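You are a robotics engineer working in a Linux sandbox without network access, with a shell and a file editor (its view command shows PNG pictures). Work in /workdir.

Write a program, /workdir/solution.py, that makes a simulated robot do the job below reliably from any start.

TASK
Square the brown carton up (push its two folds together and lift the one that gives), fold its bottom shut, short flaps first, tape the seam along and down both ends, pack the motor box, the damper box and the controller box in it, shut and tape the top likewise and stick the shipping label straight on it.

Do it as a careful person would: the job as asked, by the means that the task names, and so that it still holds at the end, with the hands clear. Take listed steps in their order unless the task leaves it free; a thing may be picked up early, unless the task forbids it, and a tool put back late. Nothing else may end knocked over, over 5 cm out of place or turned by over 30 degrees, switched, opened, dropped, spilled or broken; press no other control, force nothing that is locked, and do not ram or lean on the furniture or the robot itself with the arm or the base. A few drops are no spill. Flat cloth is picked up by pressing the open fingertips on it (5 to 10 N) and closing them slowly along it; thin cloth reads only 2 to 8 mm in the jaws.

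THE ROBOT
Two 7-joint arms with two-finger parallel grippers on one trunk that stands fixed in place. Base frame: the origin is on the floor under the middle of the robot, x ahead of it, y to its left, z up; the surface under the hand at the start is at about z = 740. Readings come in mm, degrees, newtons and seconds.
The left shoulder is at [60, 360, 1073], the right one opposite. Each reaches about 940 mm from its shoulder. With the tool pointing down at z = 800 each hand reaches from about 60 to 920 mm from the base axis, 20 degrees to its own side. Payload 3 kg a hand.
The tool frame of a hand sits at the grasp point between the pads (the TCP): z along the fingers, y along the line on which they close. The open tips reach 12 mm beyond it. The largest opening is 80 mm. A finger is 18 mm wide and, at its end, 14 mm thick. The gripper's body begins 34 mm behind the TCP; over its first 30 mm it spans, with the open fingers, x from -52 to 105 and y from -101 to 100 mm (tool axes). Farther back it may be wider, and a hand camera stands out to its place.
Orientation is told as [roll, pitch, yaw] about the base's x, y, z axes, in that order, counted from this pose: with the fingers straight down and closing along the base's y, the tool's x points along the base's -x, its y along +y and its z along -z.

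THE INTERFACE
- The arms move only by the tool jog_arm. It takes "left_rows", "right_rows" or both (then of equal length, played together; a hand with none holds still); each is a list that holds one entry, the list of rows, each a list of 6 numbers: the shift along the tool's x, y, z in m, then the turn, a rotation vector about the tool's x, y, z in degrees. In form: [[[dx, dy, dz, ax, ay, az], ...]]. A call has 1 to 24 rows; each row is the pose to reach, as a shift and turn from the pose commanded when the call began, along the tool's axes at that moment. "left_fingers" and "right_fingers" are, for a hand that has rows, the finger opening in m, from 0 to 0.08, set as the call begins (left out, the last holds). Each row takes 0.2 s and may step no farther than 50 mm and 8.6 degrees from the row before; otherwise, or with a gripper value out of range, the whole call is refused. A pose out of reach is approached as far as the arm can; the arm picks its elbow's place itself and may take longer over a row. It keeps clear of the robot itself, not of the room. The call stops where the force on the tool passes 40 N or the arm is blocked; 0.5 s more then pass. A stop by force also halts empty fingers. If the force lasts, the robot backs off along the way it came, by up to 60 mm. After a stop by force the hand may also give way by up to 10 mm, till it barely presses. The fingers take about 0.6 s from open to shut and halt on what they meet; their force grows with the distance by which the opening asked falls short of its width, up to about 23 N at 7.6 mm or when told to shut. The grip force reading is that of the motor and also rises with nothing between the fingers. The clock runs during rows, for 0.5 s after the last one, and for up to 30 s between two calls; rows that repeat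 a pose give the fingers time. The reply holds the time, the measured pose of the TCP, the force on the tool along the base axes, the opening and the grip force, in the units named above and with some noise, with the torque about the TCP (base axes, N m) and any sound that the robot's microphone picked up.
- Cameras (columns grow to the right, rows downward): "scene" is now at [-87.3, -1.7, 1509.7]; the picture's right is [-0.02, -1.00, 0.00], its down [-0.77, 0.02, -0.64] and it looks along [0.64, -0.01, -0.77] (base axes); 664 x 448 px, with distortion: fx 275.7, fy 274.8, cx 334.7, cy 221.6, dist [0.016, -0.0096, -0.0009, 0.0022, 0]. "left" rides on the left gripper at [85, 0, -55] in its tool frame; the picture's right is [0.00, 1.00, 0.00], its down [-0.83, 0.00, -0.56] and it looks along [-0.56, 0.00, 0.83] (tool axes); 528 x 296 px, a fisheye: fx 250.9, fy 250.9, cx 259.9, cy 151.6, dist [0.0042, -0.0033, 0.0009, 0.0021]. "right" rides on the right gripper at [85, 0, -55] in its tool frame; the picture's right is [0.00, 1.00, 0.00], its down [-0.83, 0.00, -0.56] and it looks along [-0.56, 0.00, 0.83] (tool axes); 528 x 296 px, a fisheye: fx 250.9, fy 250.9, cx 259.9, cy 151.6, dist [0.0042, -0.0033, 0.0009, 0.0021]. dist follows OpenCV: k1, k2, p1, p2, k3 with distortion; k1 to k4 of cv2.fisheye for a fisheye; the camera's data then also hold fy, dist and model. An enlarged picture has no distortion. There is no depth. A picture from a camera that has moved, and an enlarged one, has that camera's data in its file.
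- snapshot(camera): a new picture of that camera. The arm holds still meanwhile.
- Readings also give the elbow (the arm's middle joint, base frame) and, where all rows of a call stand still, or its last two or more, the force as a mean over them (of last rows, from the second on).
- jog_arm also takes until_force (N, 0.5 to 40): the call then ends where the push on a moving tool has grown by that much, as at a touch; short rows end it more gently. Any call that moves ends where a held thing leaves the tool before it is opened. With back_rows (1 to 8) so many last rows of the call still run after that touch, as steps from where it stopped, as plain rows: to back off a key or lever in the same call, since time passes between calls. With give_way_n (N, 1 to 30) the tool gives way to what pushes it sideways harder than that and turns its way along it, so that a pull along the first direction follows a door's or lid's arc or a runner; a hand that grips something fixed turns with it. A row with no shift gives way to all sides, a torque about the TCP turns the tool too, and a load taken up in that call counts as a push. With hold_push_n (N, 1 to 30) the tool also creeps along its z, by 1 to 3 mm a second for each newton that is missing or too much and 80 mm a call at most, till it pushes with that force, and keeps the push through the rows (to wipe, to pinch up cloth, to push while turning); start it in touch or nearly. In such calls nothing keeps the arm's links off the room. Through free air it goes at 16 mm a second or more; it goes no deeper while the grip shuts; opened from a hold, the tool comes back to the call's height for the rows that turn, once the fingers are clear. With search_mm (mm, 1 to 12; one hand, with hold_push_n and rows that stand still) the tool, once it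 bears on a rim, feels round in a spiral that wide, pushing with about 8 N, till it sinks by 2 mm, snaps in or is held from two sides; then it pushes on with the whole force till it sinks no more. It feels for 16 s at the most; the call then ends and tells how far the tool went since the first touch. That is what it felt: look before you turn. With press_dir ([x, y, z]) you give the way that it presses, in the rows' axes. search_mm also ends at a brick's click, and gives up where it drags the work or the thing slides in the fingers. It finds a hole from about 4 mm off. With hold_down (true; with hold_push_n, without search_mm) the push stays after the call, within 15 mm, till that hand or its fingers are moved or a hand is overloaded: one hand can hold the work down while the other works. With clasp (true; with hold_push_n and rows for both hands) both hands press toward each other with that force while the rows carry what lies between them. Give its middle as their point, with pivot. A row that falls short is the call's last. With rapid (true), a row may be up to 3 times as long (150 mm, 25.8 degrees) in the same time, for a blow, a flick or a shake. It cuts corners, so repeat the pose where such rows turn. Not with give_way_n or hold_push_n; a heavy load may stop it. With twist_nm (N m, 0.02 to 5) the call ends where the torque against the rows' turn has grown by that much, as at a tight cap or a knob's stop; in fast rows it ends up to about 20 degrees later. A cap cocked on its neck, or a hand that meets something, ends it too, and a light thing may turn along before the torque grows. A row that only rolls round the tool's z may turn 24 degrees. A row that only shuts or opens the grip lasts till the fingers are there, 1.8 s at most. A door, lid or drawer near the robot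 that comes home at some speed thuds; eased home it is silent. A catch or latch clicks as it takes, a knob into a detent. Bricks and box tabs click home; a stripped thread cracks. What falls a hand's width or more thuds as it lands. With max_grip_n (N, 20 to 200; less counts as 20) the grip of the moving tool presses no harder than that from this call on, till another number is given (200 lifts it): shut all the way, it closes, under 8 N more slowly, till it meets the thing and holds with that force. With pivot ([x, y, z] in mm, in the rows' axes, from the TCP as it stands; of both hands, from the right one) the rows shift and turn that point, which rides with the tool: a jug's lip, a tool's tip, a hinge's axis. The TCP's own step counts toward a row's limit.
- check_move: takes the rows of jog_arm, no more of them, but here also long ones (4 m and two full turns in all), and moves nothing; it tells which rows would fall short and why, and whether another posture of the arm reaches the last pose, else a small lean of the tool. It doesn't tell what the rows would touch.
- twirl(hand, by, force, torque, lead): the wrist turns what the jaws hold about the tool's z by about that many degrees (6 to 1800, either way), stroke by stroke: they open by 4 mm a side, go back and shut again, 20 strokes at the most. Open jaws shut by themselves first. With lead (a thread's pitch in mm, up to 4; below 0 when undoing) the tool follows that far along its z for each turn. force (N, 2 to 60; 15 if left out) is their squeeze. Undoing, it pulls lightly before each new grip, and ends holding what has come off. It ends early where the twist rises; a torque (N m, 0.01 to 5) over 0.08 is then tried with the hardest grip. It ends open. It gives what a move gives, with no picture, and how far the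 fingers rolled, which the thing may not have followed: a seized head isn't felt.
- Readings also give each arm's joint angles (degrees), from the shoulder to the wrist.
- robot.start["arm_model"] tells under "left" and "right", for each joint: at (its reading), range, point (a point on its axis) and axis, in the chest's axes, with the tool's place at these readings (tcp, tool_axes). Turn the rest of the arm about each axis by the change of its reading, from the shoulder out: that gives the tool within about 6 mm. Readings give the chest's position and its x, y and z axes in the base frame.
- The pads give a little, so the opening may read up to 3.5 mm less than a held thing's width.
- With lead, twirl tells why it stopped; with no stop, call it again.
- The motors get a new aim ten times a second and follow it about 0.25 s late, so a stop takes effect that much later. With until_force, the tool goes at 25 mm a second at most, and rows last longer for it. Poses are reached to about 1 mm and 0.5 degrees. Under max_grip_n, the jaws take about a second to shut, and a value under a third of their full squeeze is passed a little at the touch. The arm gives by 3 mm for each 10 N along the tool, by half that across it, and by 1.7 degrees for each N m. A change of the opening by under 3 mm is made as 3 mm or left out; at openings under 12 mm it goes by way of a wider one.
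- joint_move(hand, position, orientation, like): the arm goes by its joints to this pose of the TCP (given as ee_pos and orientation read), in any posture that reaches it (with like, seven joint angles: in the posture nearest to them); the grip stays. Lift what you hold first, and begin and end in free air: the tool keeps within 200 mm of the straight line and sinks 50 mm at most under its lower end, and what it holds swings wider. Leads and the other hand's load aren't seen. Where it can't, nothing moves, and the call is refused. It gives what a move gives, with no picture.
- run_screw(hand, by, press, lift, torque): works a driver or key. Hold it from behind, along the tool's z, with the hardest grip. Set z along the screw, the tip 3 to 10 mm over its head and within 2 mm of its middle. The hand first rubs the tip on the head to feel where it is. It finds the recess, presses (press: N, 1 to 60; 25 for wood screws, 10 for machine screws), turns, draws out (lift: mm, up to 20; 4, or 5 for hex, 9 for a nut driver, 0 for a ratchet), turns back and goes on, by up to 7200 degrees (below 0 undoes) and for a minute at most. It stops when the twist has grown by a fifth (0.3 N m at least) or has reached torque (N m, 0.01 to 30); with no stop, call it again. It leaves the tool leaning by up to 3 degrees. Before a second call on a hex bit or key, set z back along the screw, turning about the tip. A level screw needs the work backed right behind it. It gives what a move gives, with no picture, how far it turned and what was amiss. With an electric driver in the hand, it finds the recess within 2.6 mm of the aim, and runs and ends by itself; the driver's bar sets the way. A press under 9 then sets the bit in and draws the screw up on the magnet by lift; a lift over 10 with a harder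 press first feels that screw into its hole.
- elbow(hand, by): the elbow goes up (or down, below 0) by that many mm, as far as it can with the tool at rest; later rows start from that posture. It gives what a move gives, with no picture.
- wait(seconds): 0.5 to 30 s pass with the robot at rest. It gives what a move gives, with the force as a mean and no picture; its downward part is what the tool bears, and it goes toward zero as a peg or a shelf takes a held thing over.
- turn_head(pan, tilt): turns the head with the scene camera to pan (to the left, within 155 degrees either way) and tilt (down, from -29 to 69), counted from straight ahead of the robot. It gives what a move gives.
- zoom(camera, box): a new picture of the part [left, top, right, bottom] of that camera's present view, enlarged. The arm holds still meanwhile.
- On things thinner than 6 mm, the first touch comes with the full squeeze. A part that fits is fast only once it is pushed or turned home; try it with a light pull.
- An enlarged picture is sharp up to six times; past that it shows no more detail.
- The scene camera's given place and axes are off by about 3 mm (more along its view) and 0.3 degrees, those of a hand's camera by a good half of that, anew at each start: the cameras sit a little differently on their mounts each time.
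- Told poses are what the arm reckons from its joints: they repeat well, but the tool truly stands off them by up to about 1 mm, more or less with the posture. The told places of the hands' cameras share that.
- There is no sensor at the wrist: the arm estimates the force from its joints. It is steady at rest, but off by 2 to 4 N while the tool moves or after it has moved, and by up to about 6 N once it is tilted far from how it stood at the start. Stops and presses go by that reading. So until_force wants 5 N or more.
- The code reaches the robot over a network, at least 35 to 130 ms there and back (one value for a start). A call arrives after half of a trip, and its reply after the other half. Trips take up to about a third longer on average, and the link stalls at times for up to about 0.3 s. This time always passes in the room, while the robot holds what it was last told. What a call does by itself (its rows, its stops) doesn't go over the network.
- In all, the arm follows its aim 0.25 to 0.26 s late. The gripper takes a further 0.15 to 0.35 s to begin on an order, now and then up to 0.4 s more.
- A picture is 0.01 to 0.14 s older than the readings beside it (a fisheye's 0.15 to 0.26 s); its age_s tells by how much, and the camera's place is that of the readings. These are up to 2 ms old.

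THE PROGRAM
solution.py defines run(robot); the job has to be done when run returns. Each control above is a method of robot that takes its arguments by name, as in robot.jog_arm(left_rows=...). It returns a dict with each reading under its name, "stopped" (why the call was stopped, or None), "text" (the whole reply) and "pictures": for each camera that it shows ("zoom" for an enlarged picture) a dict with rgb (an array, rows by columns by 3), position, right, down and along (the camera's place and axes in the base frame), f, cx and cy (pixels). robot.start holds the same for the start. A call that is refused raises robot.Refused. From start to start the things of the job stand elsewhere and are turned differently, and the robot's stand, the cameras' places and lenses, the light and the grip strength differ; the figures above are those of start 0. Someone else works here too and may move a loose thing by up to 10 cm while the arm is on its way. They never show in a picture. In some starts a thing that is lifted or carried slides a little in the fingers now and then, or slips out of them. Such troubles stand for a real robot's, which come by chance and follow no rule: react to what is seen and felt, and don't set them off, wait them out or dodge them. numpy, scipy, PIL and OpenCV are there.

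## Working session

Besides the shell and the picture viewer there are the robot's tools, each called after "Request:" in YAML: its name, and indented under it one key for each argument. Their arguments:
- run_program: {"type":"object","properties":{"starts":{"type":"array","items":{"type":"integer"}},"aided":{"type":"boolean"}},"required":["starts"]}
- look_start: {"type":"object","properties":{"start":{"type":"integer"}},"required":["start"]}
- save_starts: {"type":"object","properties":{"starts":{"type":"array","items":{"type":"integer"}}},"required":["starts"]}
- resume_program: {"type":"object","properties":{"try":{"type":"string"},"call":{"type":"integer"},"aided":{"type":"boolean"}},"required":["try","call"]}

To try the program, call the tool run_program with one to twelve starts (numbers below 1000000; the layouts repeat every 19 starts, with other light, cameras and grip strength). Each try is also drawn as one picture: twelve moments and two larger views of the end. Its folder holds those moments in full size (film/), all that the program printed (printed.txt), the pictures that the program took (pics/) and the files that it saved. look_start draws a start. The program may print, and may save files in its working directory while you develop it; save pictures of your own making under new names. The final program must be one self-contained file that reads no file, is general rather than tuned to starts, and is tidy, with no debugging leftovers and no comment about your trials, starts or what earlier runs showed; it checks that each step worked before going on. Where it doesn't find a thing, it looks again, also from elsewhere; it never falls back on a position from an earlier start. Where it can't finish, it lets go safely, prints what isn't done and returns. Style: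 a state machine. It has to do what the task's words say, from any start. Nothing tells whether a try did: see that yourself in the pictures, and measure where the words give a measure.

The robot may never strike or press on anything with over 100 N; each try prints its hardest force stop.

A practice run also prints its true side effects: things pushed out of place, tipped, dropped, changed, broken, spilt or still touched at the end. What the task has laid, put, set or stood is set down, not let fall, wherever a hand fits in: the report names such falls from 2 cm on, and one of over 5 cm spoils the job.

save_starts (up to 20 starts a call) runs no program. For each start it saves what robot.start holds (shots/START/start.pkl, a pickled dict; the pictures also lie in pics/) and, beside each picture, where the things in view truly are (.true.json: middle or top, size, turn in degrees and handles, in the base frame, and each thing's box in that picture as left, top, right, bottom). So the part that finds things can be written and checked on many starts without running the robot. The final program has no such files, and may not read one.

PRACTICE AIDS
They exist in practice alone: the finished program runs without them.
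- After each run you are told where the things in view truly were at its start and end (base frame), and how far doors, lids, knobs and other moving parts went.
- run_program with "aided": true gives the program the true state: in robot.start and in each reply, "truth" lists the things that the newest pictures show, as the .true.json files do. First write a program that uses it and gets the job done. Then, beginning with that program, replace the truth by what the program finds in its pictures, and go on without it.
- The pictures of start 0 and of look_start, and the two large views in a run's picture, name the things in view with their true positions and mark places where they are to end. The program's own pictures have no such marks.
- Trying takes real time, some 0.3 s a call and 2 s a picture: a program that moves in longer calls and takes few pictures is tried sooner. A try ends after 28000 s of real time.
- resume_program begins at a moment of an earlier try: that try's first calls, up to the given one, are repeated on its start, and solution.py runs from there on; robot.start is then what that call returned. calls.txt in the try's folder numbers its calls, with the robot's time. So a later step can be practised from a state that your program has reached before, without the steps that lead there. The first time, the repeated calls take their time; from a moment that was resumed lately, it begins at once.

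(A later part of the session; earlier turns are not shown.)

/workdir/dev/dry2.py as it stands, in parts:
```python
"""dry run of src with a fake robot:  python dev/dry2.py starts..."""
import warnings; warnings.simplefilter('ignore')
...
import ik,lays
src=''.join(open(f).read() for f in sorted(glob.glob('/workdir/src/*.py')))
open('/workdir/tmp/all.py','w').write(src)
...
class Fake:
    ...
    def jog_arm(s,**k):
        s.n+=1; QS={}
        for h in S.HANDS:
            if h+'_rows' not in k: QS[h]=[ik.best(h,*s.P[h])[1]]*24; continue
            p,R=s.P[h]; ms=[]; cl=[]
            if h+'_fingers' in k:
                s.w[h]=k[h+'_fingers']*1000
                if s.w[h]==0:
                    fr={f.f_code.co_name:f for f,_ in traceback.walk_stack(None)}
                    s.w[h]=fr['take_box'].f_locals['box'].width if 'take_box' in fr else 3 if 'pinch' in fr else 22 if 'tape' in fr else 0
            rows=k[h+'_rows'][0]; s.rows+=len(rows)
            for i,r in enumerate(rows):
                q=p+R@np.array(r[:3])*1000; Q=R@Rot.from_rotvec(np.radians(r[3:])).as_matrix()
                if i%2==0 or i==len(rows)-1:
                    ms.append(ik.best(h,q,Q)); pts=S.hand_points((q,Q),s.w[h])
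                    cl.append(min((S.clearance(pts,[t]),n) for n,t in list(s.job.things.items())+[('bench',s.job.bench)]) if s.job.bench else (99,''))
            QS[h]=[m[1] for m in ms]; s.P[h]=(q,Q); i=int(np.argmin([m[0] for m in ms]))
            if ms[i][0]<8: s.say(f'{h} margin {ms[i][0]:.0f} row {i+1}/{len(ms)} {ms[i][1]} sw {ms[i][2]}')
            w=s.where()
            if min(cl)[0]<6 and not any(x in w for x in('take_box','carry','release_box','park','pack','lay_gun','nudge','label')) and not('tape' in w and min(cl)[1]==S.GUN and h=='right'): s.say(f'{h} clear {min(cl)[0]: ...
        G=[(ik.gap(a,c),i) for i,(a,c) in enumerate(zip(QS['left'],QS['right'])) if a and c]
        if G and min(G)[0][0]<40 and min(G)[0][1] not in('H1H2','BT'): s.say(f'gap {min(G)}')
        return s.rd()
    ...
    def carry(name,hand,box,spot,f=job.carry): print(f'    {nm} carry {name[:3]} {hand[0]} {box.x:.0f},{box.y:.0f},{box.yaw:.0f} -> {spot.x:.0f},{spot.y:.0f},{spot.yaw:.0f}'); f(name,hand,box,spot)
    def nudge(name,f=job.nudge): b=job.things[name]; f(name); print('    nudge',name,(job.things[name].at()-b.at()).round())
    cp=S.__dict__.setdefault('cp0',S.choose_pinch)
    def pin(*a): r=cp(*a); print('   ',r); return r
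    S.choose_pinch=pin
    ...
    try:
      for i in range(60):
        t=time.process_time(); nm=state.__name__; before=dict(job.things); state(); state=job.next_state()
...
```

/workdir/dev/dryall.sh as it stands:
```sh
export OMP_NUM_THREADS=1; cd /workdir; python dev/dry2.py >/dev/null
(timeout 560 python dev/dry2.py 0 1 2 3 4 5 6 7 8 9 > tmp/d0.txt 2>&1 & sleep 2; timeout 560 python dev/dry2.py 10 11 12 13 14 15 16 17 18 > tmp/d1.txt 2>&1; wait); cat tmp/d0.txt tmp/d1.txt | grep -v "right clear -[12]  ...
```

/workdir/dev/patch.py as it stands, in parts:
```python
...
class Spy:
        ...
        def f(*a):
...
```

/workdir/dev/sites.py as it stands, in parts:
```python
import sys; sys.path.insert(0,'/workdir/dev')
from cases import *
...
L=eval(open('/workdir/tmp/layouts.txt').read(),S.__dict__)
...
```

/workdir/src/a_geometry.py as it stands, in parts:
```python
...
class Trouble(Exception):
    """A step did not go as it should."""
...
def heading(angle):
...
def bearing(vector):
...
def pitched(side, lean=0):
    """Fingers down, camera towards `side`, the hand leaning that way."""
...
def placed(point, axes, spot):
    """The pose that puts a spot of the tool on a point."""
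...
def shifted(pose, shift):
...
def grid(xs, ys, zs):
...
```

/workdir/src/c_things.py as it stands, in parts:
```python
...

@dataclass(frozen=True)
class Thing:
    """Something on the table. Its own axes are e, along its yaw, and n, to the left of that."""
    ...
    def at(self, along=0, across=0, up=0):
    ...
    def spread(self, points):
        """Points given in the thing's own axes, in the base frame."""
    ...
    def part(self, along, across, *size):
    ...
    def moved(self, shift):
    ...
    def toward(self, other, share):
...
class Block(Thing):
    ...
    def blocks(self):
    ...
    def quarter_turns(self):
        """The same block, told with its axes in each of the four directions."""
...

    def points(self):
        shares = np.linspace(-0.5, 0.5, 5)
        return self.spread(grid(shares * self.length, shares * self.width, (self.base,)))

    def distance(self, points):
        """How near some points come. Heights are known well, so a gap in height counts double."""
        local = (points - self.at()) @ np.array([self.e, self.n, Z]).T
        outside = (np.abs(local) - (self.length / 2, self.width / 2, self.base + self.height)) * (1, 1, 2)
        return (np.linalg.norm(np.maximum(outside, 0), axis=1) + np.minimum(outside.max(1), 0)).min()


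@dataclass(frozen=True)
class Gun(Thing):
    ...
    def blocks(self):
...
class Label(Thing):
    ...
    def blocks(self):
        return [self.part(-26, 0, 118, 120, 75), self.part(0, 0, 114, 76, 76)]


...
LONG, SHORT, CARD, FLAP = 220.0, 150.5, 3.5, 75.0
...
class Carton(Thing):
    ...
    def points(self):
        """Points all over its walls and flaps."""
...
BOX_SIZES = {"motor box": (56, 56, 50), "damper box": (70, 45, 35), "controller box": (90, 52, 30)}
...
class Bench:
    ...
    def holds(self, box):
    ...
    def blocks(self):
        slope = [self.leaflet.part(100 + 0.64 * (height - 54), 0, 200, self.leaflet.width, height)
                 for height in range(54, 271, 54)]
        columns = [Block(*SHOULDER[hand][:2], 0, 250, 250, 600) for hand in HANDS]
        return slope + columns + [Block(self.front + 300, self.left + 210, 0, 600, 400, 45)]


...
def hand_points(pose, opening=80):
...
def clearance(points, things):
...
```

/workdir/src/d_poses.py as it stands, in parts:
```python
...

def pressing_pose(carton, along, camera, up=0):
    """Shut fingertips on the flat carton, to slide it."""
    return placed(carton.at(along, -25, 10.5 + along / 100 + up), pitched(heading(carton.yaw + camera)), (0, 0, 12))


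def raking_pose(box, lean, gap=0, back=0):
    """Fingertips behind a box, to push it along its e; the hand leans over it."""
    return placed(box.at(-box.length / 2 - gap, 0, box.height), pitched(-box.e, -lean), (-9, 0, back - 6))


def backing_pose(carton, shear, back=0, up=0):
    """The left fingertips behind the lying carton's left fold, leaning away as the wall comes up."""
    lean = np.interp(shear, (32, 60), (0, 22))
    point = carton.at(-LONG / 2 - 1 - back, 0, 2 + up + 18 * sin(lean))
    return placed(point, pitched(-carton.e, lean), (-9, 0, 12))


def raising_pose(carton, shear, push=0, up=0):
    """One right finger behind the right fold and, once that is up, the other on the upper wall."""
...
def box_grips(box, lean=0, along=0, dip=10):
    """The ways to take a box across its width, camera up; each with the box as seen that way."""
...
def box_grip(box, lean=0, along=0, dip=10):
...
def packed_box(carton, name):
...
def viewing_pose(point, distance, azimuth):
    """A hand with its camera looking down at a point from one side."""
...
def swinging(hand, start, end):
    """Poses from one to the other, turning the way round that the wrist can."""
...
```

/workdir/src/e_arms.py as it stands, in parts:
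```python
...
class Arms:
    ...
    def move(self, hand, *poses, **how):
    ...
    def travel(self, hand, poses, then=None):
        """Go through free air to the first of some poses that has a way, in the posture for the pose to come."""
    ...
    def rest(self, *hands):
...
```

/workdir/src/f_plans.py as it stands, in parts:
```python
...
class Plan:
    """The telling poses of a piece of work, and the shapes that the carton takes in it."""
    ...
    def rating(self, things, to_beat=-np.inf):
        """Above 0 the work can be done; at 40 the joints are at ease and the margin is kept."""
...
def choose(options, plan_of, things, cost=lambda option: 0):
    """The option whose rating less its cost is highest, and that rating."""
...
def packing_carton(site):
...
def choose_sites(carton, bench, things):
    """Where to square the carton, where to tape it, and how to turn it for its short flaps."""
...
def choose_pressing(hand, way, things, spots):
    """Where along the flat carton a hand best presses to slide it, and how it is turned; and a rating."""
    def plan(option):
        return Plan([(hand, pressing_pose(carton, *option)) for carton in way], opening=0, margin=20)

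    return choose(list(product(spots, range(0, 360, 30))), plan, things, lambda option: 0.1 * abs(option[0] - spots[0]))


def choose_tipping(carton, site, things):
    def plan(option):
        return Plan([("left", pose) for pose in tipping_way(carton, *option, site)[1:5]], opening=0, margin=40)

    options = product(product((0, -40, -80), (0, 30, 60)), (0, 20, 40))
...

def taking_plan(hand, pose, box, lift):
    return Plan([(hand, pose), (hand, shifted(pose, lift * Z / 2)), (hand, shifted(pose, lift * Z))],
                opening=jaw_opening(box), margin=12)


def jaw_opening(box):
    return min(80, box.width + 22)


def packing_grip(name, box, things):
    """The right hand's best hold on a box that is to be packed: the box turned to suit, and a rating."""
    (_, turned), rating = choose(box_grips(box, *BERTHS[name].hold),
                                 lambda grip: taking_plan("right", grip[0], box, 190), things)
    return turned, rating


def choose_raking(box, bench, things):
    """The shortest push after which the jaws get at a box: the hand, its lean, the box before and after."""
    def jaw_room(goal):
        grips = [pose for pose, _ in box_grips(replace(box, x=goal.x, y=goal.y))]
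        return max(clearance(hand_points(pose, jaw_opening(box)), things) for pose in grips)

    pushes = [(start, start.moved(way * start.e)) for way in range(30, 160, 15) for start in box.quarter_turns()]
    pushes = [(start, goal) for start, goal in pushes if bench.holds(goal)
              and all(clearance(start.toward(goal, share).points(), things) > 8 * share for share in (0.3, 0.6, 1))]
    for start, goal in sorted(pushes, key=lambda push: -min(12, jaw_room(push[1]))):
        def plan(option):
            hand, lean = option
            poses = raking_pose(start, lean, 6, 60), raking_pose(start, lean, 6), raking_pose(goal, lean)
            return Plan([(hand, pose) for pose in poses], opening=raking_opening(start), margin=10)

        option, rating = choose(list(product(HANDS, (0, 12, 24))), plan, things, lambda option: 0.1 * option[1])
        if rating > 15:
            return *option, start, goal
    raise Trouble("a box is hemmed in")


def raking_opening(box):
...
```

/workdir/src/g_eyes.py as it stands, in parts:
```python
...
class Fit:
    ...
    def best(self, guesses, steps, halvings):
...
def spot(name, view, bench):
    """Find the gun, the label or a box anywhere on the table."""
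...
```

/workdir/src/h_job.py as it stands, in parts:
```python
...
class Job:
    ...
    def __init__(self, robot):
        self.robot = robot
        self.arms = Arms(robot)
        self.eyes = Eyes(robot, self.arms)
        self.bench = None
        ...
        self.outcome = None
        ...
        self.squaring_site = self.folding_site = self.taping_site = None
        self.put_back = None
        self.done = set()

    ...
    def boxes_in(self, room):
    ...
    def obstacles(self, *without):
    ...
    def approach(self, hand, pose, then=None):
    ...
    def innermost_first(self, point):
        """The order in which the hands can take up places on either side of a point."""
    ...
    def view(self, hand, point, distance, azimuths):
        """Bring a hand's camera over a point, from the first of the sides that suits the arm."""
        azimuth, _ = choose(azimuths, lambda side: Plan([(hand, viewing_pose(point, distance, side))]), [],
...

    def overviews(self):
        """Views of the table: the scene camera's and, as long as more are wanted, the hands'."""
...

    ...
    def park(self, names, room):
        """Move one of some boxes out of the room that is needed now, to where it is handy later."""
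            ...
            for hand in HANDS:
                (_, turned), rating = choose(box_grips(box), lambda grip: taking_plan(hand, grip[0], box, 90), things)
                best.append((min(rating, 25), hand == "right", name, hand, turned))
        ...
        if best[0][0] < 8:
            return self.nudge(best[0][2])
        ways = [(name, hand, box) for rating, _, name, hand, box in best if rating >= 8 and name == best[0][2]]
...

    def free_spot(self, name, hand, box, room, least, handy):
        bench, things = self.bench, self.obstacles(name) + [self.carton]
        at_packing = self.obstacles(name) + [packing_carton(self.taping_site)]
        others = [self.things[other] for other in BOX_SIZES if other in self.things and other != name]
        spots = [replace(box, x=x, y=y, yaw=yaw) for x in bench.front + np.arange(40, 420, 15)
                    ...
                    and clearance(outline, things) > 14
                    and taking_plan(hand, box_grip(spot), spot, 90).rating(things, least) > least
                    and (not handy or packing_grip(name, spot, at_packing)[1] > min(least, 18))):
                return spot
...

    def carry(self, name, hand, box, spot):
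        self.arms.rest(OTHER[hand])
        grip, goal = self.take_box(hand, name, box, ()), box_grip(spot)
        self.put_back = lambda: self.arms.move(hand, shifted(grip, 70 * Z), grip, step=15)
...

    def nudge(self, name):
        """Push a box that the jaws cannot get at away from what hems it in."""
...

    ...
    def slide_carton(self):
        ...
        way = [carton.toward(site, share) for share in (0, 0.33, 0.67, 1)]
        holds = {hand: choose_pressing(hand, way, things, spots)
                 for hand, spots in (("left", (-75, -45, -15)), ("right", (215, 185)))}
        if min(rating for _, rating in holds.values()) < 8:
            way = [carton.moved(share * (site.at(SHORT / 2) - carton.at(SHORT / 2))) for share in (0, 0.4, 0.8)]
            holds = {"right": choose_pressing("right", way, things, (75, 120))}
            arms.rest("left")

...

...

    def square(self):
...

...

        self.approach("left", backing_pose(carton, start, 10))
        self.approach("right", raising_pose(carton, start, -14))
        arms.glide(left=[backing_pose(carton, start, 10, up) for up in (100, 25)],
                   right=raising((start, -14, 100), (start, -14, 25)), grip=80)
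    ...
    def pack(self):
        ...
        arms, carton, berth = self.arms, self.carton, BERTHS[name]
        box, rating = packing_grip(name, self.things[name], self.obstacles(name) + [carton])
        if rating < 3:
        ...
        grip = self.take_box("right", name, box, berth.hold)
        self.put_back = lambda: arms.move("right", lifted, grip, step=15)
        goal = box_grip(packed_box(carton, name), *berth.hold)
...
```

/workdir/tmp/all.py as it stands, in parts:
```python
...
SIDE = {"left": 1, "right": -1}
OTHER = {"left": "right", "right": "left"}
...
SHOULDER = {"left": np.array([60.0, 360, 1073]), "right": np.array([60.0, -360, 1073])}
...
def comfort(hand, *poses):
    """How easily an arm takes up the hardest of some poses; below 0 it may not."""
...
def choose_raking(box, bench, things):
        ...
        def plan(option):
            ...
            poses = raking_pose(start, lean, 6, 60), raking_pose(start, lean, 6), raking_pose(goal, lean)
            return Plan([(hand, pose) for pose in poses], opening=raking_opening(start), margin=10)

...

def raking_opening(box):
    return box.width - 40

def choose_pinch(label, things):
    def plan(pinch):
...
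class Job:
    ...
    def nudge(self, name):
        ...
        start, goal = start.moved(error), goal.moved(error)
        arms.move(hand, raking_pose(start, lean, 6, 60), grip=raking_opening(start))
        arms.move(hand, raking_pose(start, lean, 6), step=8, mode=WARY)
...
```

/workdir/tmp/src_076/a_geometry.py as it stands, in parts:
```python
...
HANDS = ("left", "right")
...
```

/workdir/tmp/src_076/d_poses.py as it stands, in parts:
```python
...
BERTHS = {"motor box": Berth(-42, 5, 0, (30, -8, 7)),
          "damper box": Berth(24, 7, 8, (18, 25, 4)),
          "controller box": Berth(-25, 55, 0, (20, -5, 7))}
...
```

```bash
cd /workdir; cat > dev/ed.py <<'E'
def sub(p,a,b):
    s=open(p).read(); assert s.count(a)==1,(p,a,s.count(a)); open(p,'w').write(s.replace(a,b))
def cut(p,a,b,new):
    s=open(p).read(); i=s.index(a); j=s.index(b,i) if b else len(s); open(p,'w').write(s[:i]+new+s[j:])
A,B,C,D,E,F,G,J=['/workdir/src/'+n+'.py' for n in 'a_geometry b_kinematics c_things d_poses e_arms f_plans g_eyes h_job'.split()]
E
python - <<'E'
import sys; sys.path.insert(0,'dev')
from ed import *
cut(D,'def pressing_pose','def raking_pose','''def pressing_pose(carton, spot, camera, up=0):
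    """Shut fingertips on the flat carton, to slide it."""
    return placed(carton.at(*spot, 10.5 + spot[0] / 100 + up), pitched(heading(carton.yaw + camera)), (0, 0, 12))


''')
sub(F,'''"""Where along the flat''','''"""Where on the flat''')
sub(F,'''lambda option: 0.1 * abs(option[0] - spots[0]))''','''lambda option: 5 * spots.index(option[0]))''')
cut(J,'''        holds = {hand: choose_pressing''','''            way = [carton.moved''','''        holds = {"left": choose_pressing("left", way, things, [(-75, -25), (-40, -40), (-60, -90), (0, -90)]),
                 "right": choose_pressing("right", way, things, [(215, -25), (185, 25)])}
        if min(rating for _, rating in holds.values()) < 8:
''')
sub(J,'''things, (75, 120))}''','''things, [(75, -25), (120, -25)])}''')
cut(J,'''        """Bring a hand's camera over a point''','    def overviews','''        """Bring a hand's camera over a point, as near to the first of some sides as suits the arm."""
        def pose(azimuth, pull, sink):
            inward = heading(bearing(SHOULDER[hand] - point))
            return viewing_pose(point + pull * inward, distance - sink, azimuth)

        (azimuth, pull, sink), _ = choose(
            list(product(azimuths, (0, 60, 120), (0, 60))), lambda option: Plan([(hand, pose(*option))]), [self.bench],
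            lambda option: 0.25 * abs(option[0] - azimuths[0]) + 0.2 * (option[1] + option[2]))
        self.arms.travel(hand, [pose(azimuth + SIDE[hand] * more, pull, sink) for more in (0, 15, 30)])

''')
sub(J,'''        self.approach("left", backing_pose(carton, start, 10))
        self.approach("right", raising_pose(carton, start, -14))
''','''        poses = {"left": backing_pose(carton, start, 10), "right": raising_pose(carton, start, -14)}
        for hand in self.innermost_first(carton.at(SHORT / 2)):
            self.approach(hand, poses[hand])
''')
sub(J,"return self.nudge(best[0][2])","return self.nudge(best[0][2], room)")
cut(J,'    def nudge(self, name):','        arms.rest(OTHER[hand])\n        error','''    def nudge(self, name, room):
        """Push a box that the jaws cannot get at away from what hems it in, once no other box is in the way."""
        arms, things = self.arms, self.obstacles(*BOX_SIZES) + [self.carton]
        hand, lean, start, goal = choose_raking(self.things[name], self.bench, things)
        lane = np.vstack([hand_points(raking_pose(box, lean), raking_opening(box)) for box in (start, goal)]
                         + [start.toward(goal, share).points() for share in (0.5, 1)])
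        others = [other for other in self.boxes_in(lane) if other != name]
        if others and not self.making_way:
            return self.park(others, np.vstack([room, lane]))
''')
sub(J," and not self.making_way:",":")
sub('dev/dry2.py',"def nudge(name,f=job.nudge): b=job.things[name]; f(name)","def nudge(name,room,f=job.nudge): b=job.things[name]; f(name,room)")
sub('dev/dry2.py',"for i in range(60):","for i in range(36):")
sub('dev/dry2.py',"if min(G)[0][0]<40" if 0 else "if G and min(G)[0][0]<40","if G and min(G)[0][0]<20")
sub('dev/dry2.py',"r=cp(*a); print('   ',r); return r","r=cp(*a); return r")
E
(python dev/dry2.py 6 8 9 > tmp/d0.txt 2>&1 & sleep 2; python dev/dry2.py 12 13 14 11 > tmp/d1.txt 2>&1; wait); cat tmp/d0.txt tmp/d1.txt | grep -v "right clear -[12] tape gun\|calls" | uniq | cut -c1-200
```

```text
== start 6 front 483 left 163 leaf 954 gun G(712.9 -619.0 -7.5) lab L(825.7 -11.7 175.0 75)
    C(758.7 -227.9 -91.0 lying 2 0 0 0 0) -> C(622.6 -180 -85 lying C(627.6 -260 -45 botto C(627.6 -260 10 bottom 3.2s ratings [39, 33, 21]
    clear_table carry mot r 601,-18,-78 -> 688,103,-90
    clear_table carry dam r 585,79,-100 -> 538,73,-90
    clear_table carry mot r 688,103,-180 -> 538,-512,180
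    nudge controller box [0. 0. 0.]
    nudge controller box [-60.  -0.   0.]
    clear_table carry con r 641,-8,-90 -> 688,28,180
    slide C(656.1 -189.4 -91.0 lying 2 0 0 0 0)
    slide C(622.6 -180.0 -85.0 lying 2 0 0 0 0)
== start 8 front 485 left 208 leaf 873 gun G(750.1 -621.8 3.8) lab L(833.8 79.8 150.0 75)
    C(712.6 -214.9 -107.0 lying 2 0 0 0 0) -> C(645.3 -220 -85 lying C(630.3 -240 -45 botto C(630.3 -240 10 bottom 3.6s ratings [40, 34, 20]
    slide C(645.3 -220.0 -85.0 lying 2 0 0 0 0)
    clear_table carry mot r 545,-4,-5 -> 540,43,0
== start 9 front 385 left 308 leaf 853 gun G(596.3 -452.8 31.2) lab L(707.3 155.1 173.8 75)
    C(635.9 -90.6 -77.0 lying 2 0 0 0 0) -> C(525.0 0 -75 lying 2  C(550.0 -120 -35 botto C(550.0 -120 25 bottom 10.5s ratings [32, 29, 17]
    clear_table carry mot r 505,66,148 -> 800,-472,180
    clear_table carry dam r 451,221,-70 -> 500,-397,0
   TROUBLE clear_table Trouble('a box is hemmed in')
== start 12 front 330 left 204 leaf 796 gun G(583.4 -584.9 -15.0) lab L(655.8 73.9 215.0 75)
    C(592.1 -214.2 -141.0 lying 2 0 0 0 0) -> C(530.3 -200 -95 lying C(595.3 -240 -35 botto C(595.3 -240 20 bottom 13.4s ratings [28, 39, 25]
    clear_table carry mot l 385,-161,10 -> 370,-21,0
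   TROUBLE clear_table Trouble('a box is hemmed in')
== start 13 front 441 left 154 leaf 906 gun G(658.8 -644.7 0.0) lab L(748.0 -0.4 180.0 75)
    C(719.8 -244.4 -137.0 lying 2 0 0 0 0) -> C(581.2 -260 -95 lying C(606.2 -280 -35 botto C(606.2 -280 15 bottom 6.0s ratings [35, 38, 24]
    nudge controller box [-42.  15.   0.]
    clear_table carry con r 571,24,-110 -> 616,49,180
    slide C(647.7 -275.8 -137.0 lying 2 0 0 0 0)
    slide C(581.2 -260.0 -95.0 lying 2 0 0 0 0)
    clear_table carry mot r 490,-39,-80 -> 826,-191,-90
    pack:1677 right margin -99 row 9/13 None sw None
== start 14 front 485 left 160 leaf 957 gun G(720.1 -592.2 10.0) lab L(794.9 61.9 205.0 75)
    C(588.4 -303.8 -75.0 lying 2 0 0 0 0) -> C(604.7 -180 -85 lying C(629.7 -240 -45 botto C(629.7 -240 10 bottom 3.5s ratings [39, 34, 21]
    clear_table carry mot r 570,-35,-132 -> 810,-365,-90
    clear_table carry dam r 613,76,-85 -> 645,100,-45
    nudge controller box [-25. -16.   0.]
    clear_table carry con r 693,-91,122 -> 525,-665,90
    slide C(604.7 -180.0 -85.0 lying 2 0 0 0 0)
== start 11 front 427 left 204 leaf 887 gun G(667.9 -625.3 0) lab L(724.3 68.0 186.2 75)
    C(586.7 -274.8 -95 lying 2 0 0 0 0) -> C(587.2 -260 -95 lying C(592.2 -280 -35 botto C(592.2 -280 15 bottom 5.3s ratings [38, 37, 25]
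    clear_table carry con r 573,-67,-25 -> 602,39,180
    nudge damper box [-23.  19.   0.]
```

```bash
cd /workdir; sed -i 's/D\[.carton.\]; job.things=dict(D\[.things.\])/D["carton"]; job.things=dict(D["things"]); job.done=set(); job.outcome=None/' dev/parkmap.py; python dev/parkmap.py 9 12 13 6
```

```text
(no output)
```

View /workdir/tmp/m.png

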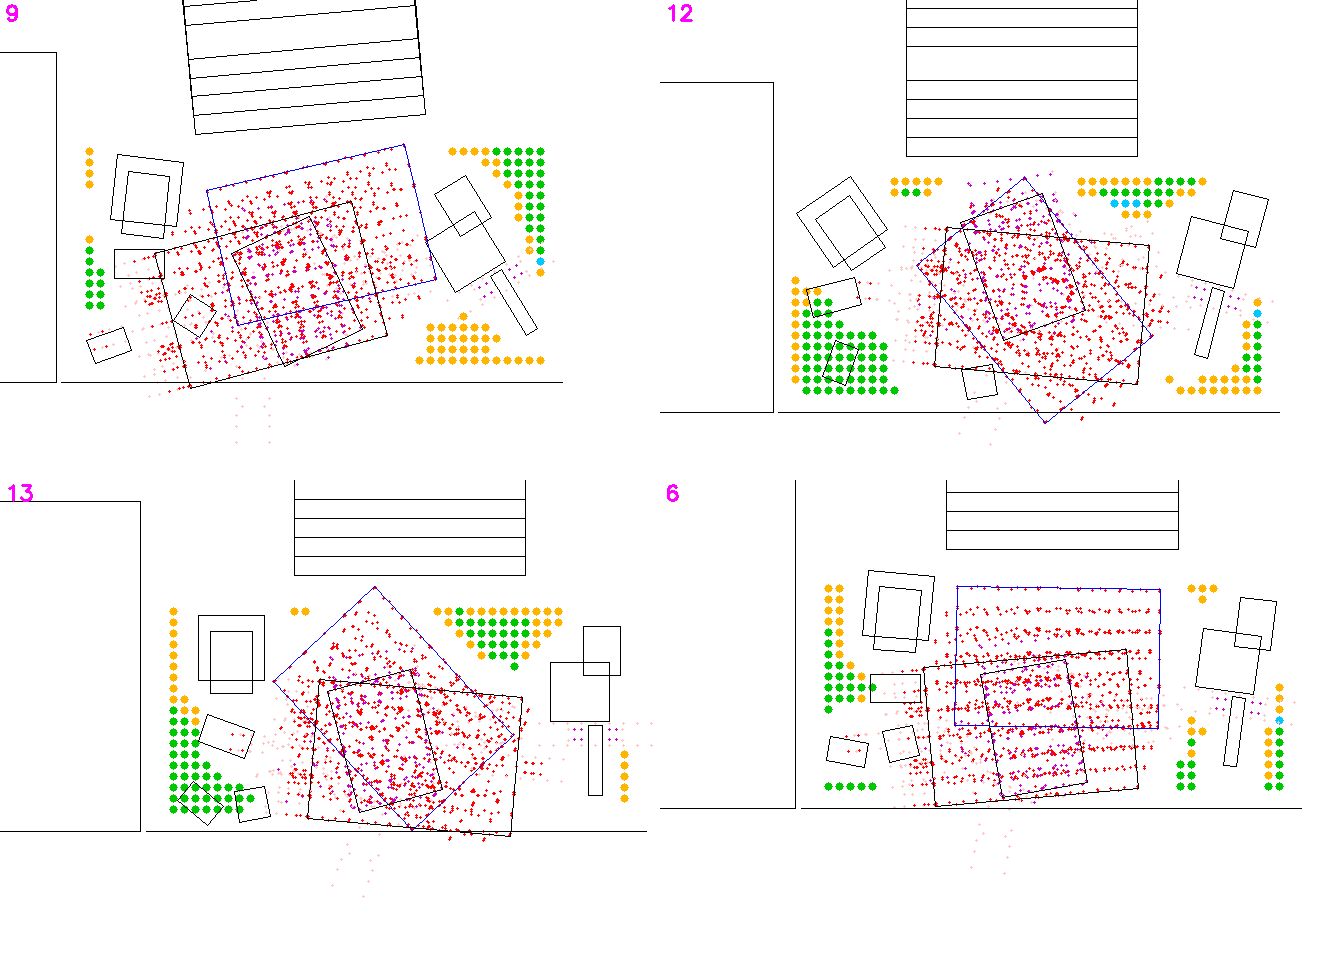

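```bash
cd /workdir; python - <<'E'
import sys; sys.path.insert(0,'dev')
from ed import *
sub(C,"""        return self.spread(grid(shares * self.length, shares * self.width, (self.base,)))""","""        return self.spread(grid(shares * self.length, shares * self.width, (0, 75)))""")
sub(C,"""    def points(self):
        shares =""",'''    def points(self):
        """Points all over its footprint, on the table and at the height to which it is lifted."""
        shares =''')
sub(C,"""        outside = (np.abs(local) - (self.length / 2, self.width / 2, self.base + self.height)) * (1, 1, 2)
""","""        outside = (np.abs(local) - (self.length / 2, self.width / 2, self.base + self.height)) * (1, 1, 2)
        if self.base:
            outside[:, 2] = np.maximum(outside[:, 2], self.base - local[:, 2])
""")
sub(C,"self.part(0, 0, 114, 76, 76)]","self.part(0, 0, 114, 76, 16, 60)]")
sub(D,"(-9, 0, back - 6))","(-9, 0, back - 6 + lean / 9))")
sub(F,"product(HANDS, (0, 12, 24))","product(HANDS, (0, 15, 30, 42))")
sub(D,'''@dataclass(frozen=True)
class Pinch:''','''def packing_way(name, box, carton):
    """The right hand's way with a box: up, and round to over the carton."""
    hold = BERTHS[name].hold
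    grip, goal = box_grip(box, *hold), box_grip(packed_box(carton, name), *hold)
    height = carton.at(up=carton.rim + FLAP + 16 + box.height)[2]
    lifted = shifted(grip, Z * (height - grip[0][2]))
    return [lifted] + swinging("right", lifted, (np.array([carton.x, carton.y, height]), goal[1]))


@dataclass(frozen=True)
class Pinch:''')
cut(F,'def packing_grip','def choose_raking','''def packing_grip(name, box, carton, things):
    """The right hand's best hold on a box that is to be packed: the box turned to suit, and a rating."""
    def plan(grip):
        pose, turned = grip
        poses = [pose, shifted(pose, 95 * Z)] + packing_way(name, turned, carton)[:4]
        return Plan([("right", pose) for pose in poses], opening=jaw_opening(box), margin=12)

    (_, turned), rating = choose(box_grips(box, *BERTHS[name].hold), plan, things + [carton])
    return turned, rating


''')
cut(F,'def taking_plan','def jaw_opening','''def taking_plan(hand, pose, box):
    return Plan([(hand, shifted(pose, lift * Z)) for lift in (0, 45, 90)], opening=jaw_opening(box), margin=12)


''')
sub(J,"taking_plan(hand, grip[0], box, 90)","taking_plan(hand, grip[0], box)")
sub(J,"taking_plan(hand, box_grip(spot), spot, 90)","taking_plan(hand, box_grip(spot), spot)")
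sub(J,"""        at_packing = self.obstacles(name) + [packing_carton(self.taping_site)]
""","""        packing = packing_carton(self.taping_site), self.obstacles(name)
""")
sub(J,"packing_grip(name, spot, at_packing)","packing_grip(name, spot, *packing)")
sub(J,"packing_grip(name, self.things[name], self.obstacles(name) + [carton])","packing_grip(name, self.things[name], carton, self.obstacles(name))")
cut(J,'''        self.put_back = lambda: arms.move("right", lifted, grip''','''        self.put_back = None
        arms.move("right", *way_in''','''        way = packing_way(name, self.things[name], carton)
        over, goal = way[-1], box_grip(packed_box(carton, name), *berth.hold)
        aside = shifted(goal, berth.sidestep * carton.n)
        way_in = [shifted(over, -60 * Z), shifted(aside, 70 * Z)]
        self.put_back = lambda: arms.move("right", way[0], grip, step=15)
        arms.move("right", *way, step=30)
''')
E
time bash dev/dryall.sh; uniq tmp/d.txt | grep -v "slide C\|carry"
```

```text
== 0
== 1
    tape:1618 right clear 1 bench
    fold_short_flaps:1559 right clear 5 bench
    tape:1607 right clear 0 bench
    tape:1609 right clear 4 bench
== 2
    slow survey 17
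== 3
== 4
== 5
== 6
    nudge controller box [0. 0. 0.]
    nudge controller box [-60.  -0.   0.]
== 7
    roll_over:1660 left clear 5 shipping label
== 8
== 9
    nudge controller box [-75.   0.   0.]
== 10
    square:1484 left clear 6 shipping label
    stand_carton:1516 left clear -32 bench
== 11
== 12
   TROUBLE clear_table Trouble('a box is hemmed in')
== 13
    nudge controller box [-42.  15.   0.]
== 14
    nudge controller box [-25. -16.   0.]
== 15
== 16
== 17
    slow survey 17
== 18
    slow survey 17
    slow clear_table 26
    square:1484 left margin 6 row 5/5 [6, -44, 1, 168, 12, 54, -76] sw -1
    tape:1618 right margin 7 row 2/13 [-24, -14, 7, 167, 56, 107, -29] sw -2
    tape:1618 right clear 1 bench
    tape:1607 right clear 4 bench
real	3m34.904s
user	6m59.988s
sys	0m0.788s
```

```bash
cd /workdir; grep -A4 "== 10" tmp/d.txt; cat > tmp/t1.py <<'E'
import sys; sys.path.insert(0,'/workdir/dev')
from sites import *
D=L[12]; box=D['things']['controller box']; th=[D['bench'],D['things'][S.GUN],D['things'][S.LABEL],D['carton']]
print(box,th[2])
for st in box.quarter_turns():
  for lean in (0,15,30,42):
    ps=S.raking_pose(st,lean,6,60),S.raking_pose(st,lean,6),S.raking_pose(st.moved(45*st.e),lean)
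    print(round(st.yaw),lean,[[round(S.clearance(S.hand_points(p,S.raking_opening(st)),[t])) for t in th] for p in ps],[round(S.comfort(h,*ps)) for h in S.HANDS])
D=L[10]; th=[D['bench'],D['things'][S.GUN],D['things'][S.LABEL]]
sq,fo,ta=S.choose_sites(D['carton'],D['bench'],th); print(sq,fo,D['bench'])
for p in S.choose_tipping(S.replace(sq,shear=85),fo,th): print(p[0].round(),[round(b.distance(S.hand_points(p,0))) for b in D['bench'].blocks()],round(S.comfort('left',p)))
E
python tmp/t1.py
```

```text
== 10
    slide C(616.8 -260.0 -75.0 lying 2 0 0 0 0)
    square:1484 left clear 6 shipping label
    stand_carton:1516 left clear -32 bench
== 11
Block(x=539.4341469222527, y=103.35801778481523, yaw=105.0, length=90, width=52, height=30, base=0) Label(x=655.8006055444511, y=73.9375325193872, yaw=215.0, up=75)
105 0 [[164, 490, 20, 150], [125, 460, -34, 91], [78, 509, -31, 127]] [15, 44]
105 15 [[154, 535, 18, 165], [110, 490, -34, 89], [63, 539, -18, 139]] [24, 45]
105 30 [[126, 579, 19, 174], [100, 519, -28, 91], [51, 567, -7, 140]] [36, 45]
105 42 [[89, 590, 20, 175], [81, 545, -23, 96], [43, 594, -3, 144]] [42, 38]
-165 0 [[81, 544, -1, 171], [26, 531, -12, 109], [28, 520, -11, 109]] [41, 45]
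-165 15 [[87, 537, 4, 170], [24, 529, -6, 105], [31, 519, 38, 116]] [39, 42]
-165 30 [[86, 529, 14, 167], [17, 526, 0, 99], [28, 518, 47, 112]] [41, 32]
-165 42 [[83, 523, 24, 161], [13, 523, 3, 93], [26, 517, 45, 107]] [42, 42]
-75 0 [[67, 646, 73, 243], [27, 631, 34, 203], [48, 580, -14, 160]] [38, 6]
-75 15 [[81, 617, 63, 233], [35, 616, 27, 184], [78, 566, -21, 142]] [44, 25]
-75 30 [[92, 585, 49, 210], [34, 587, 6, 166], [83, 540, -27, 121]] [45, 43]
-75 42 [[95, 543, 27, 172], [35, 544, -13, 156], [84, 498, -32, 108]] [45, 45]
15 0 [[98, 529, 70, 177], [32, 515, 40, 115], [27, 524, -3, 110]] [36, 44]
15 15 [[95, 535, 58, 175], [27, 517, 33, 110], [22, 526, -6, 107]] [44, 45]
15 30 [[90, 539, 42, 169], [20, 519, 12, 102], [13, 529, -8, 102]] [45, 32]
15 42 [[83, 540, 7, 161], [14, 520, -1, 93], [4, 531, -18, 96]] [45, -100]
Carton(x=616.8315977149143, y=-260, yaw=-75, stance='lying', shear=2, left=0, right=0, near=0, far=0) Carton(x=561.8315977149143, y=-280, yaw=-35, stance='bottom up', shear=90, left=0, right=0, near=0, far=0) Bench(front=336.8315977149143, left=212.8104690394645, leaflet=Block(x=810.9439473879403, y=-207.64510035909396, yaw=1.0, length=0, width=495.6967895531947, height=265, base=0))
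[ 517. -300.  927.] [335, 343, 353, 387, 422, 489, 72, 486] 43
[ 533. -294. 1010.] [421, 399, 386, 382, 403, 503, 84, 574] 44
[ 568. -269. 1036.] [494, 437, 388, 366, 368, 506, 150, 634] 45
[ 602. -228. 1037.] [500, 425, 369, 332, 331, 498, 248, 649] 45
[ 645. -198.  992.] [400, 323, 270, 233, 218, 508, 349, 558] 41
[ 611. -221.  987.] [408, 338, 293, 273, 272, 501, 324, 571] 44
[ 611. -221.  973.] [385, 318, 280, 260, 270, 501, 324, 553] 45
```

```bash
cd /workdir; python - <<'E'
import sys; sys.path.insert(0,'dev')
from ed import *
cut(F,'def raking_opening','def choose_pinch','')
sub(F,"opening=raking_opening(start)","opening=RAKE")
sub(J,"raking_opening(box))","RAKE)")
sub(J,"grip=raking_opening(start)","grip=RAKE")
sub(D,"def raking_pose","RAKE = 16\n\n\ndef raking_pose")
E
(python dev/dry2.py 12 | cut -c1-200 & sleep 2;  python dev/dry2.py 10 | cut -c1-200 > tmp/d1.txt; wait); cat tmp/d1.txt; sed -n 1514,1518p tmp/all.py
```

```text
== start 12 front 330 left 204 leaf 796 gun G(583.4 -584.9 -15.0) lab L(655.8 73.9 215.0 75)
    C(592.1 -214.2 -141.0 lying 2 0 0 0 0) -> C(550.3 -200 -95 lying C(595.3 -240 -35 botto C(595.3 -240 20 bottom 13.3s ratings [29, 39, 25]
    clear_table carry mot l 385,-161,10 -> 370,-81,0
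   TROUBLE clear_table Trouble('a box is hemmed in')
    calls 16 rows 40
== start 10 front 337 left 213 leaf 811 gun G(560.0 -618.7 1.2) lab L(615.9 40.7 182.5 75)
    C(612.1 -229.4 -75.0 lying 2 0 0 0 0) -> C(616.8 -260 -75 lying C(561.8 -280 -35 botto C(561.8 -280 15 bottom 12.5s ratings [21, 39, 21]
    slide C(616.8 -260.0 -75.0 lying 2 0 0 0 0)
    square:1483 left clear 6 shipping label
    stand_carton:1515 left clear -32 bench
    calls 298 rows 2212
        self.approach("left", lifting_pose(carton, 60), lifting_pose(carton))
        arms.move("left", lifting_pose(carton, 60), grip=36)
        arms.move("left", lifting_pose(carton), step=12, mode=WARY)
        self.pinch()
        self.outcome = replace(site, shear=carton.shear)
```

```bash
cd /workdir; sed -i 's/Block(\*SHOULDER\[hand\]\[:2\], 0, 250, 250, 600)/Block(*SHOULDER[hand][:2], 0, 230, 230, 600)/' src/c_things.py; cat > tmp/t1.py <<'E'
import sys; sys.path.insert(0,'/workdir/dev')
from sites import *
D=L[12]; box=D['things']['controller box']; th=[D['bench'],D['things'][S.GUN],D['things'][S.LABEL],D['carton']]
st=box.quarter_turns()[1]
for lean in (15,30,42):
    ps=S.raking_pose(st,lean,6,60),S.raking_pose(st,lean,6),S.raking_pose(st.moved(45*st.e),lean)
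    print(round(st.yaw),lean,[[round(S.clearance(S.hand_points(p,S.RAKE),[t])) for t in th] for p in ps],[round(S.comfort(h,*ps)) for h in S.HANDS])
for way in (30,60,90):
    g=st.moved(way*st.e); print(D['bench'].holds(g),[round(S.clearance(st.toward(g,s).points(),th)) for s in (0,.3,.6,1)])
E
python tmp/t1.py
```

```text
-165 15 [[100, 537, 17, 183], [24, 529, -6, 105], [31, 519, 38, 116]] [39, 42]
-165 30 [[100, 529, 25, 179], [17, 526, 0, 99], [28, 518, 48, 112]] [41, 32]
-165 42 [[96, 523, 32, 174], [13, 523, 2, 93], [26, 517, 49, 107]] [42, 42]
True [13, 21, 30, 42]
True [13, 30, 48, 72]
True [13, 39, 66, 84]
```

```bash
cd /workdir; python - <<'E'
import sys; sys.path.insert(0,'dev')
from ed import *
cut(D,'def raking_pose','def backing_pose','''def raking_pose(box, lean, aside, gap=0, back=0):
    """Fingertips behind a box, to push it along its e; the hand leans over it."""
    point = box.at(-box.length / 2 - gap, aside, box.height)
    return placed(point, pitched(-box.e, -lean), (-9, 0, back - 6 + lean / 9))


''')
sub(D,"RAKE = 16","RAKE = 20")
cut(F,"        def plan(option):\n            hand, lean","    raise Trouble(\"a box is","""        def plan(option):
            hand, hold = option
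            poses = raking_pose(start, *hold, 4, 60), raking_pose(start, *hold, 4), raking_pose(goal, *hold)
            return Plan([(hand, pose) for pose in poses], opening=RAKE, margin=10)

        options = product(HANDS, product((0, 15, 30, 42), (0, 18, -18)))
        option, rating = choose(options, plan, things, lambda option: 0.1 * option[1][0] + 0.4 * abs(option[1][1]))
        if rating > 12:
            return *option, start, goal
""")
sub(F,"the hand, its lean, the box","the hand, its hold, the box")
s=open(J).read(); i=s.index('    def nudge'); j=s.index('    # ----',i)
t=s[i:j].replace("hand, lean,","hand, hold,").replace(", lean",", *hold").replace("*hold, 6","*hold, 4"); open(J,'w').write(s[:i]+t+s[j:])
E
(python dev/dry2.py 12 | cut -c1-200 & sleep 2;  python dev/dry2.py 10 | cut -c1-200 > tmp/d1.txt; wait); cat tmp/d1.txt; python dev/build.py blind dev/x_hold.py
```

```text
== start 12 front 330 left 204 leaf 796 gun G(583.4 -584.9 -15.0) lab L(655.8 73.9 215.0 75)
    C(592.1 -214.2 -141.0 lying 2 0 0 0 0) -> C(550.3 -200 -95 lying C(595.3 -240 -35 botto C(595.3 -240 20 bottom 12.9s ratings [29, 39, 25]
    clear_table carry mot l 385,-161,10 -> 370,-81,0
    clear_table carry dam r 420,92,-20 -> 400,84,-90
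    nudge controller box [0. 0. 0.]
    nudge controller box [-58. -16.   0.]
    slide C(550.3 -200.0 -95.0 lying 2 0 0 0 0)
    stick_label:1732 gap ((12, 'AB', 'H1H2'), 0)
    stick_label:1733 gap ((18, 'AB', 'H1H2'), 0)
    calls 326 rows 2355
== start 10 front 337 left 213 leaf 811 gun G(560.0 -618.7 1.2) lab L(615.9 40.7 182.5 75)
    C(612.1 -229.4 -75.0 lying 2 0 0 0 0) -> C(516.8 -260 -95 lying C(561.8 -280 -35 botto C(561.8 -280 15 bottom 12.2s ratings [27, 39, 21]
    slide C(516.8 -260.0 -95.0 lying 2 0 0 0 0)
    calls 298 rows 2244
```

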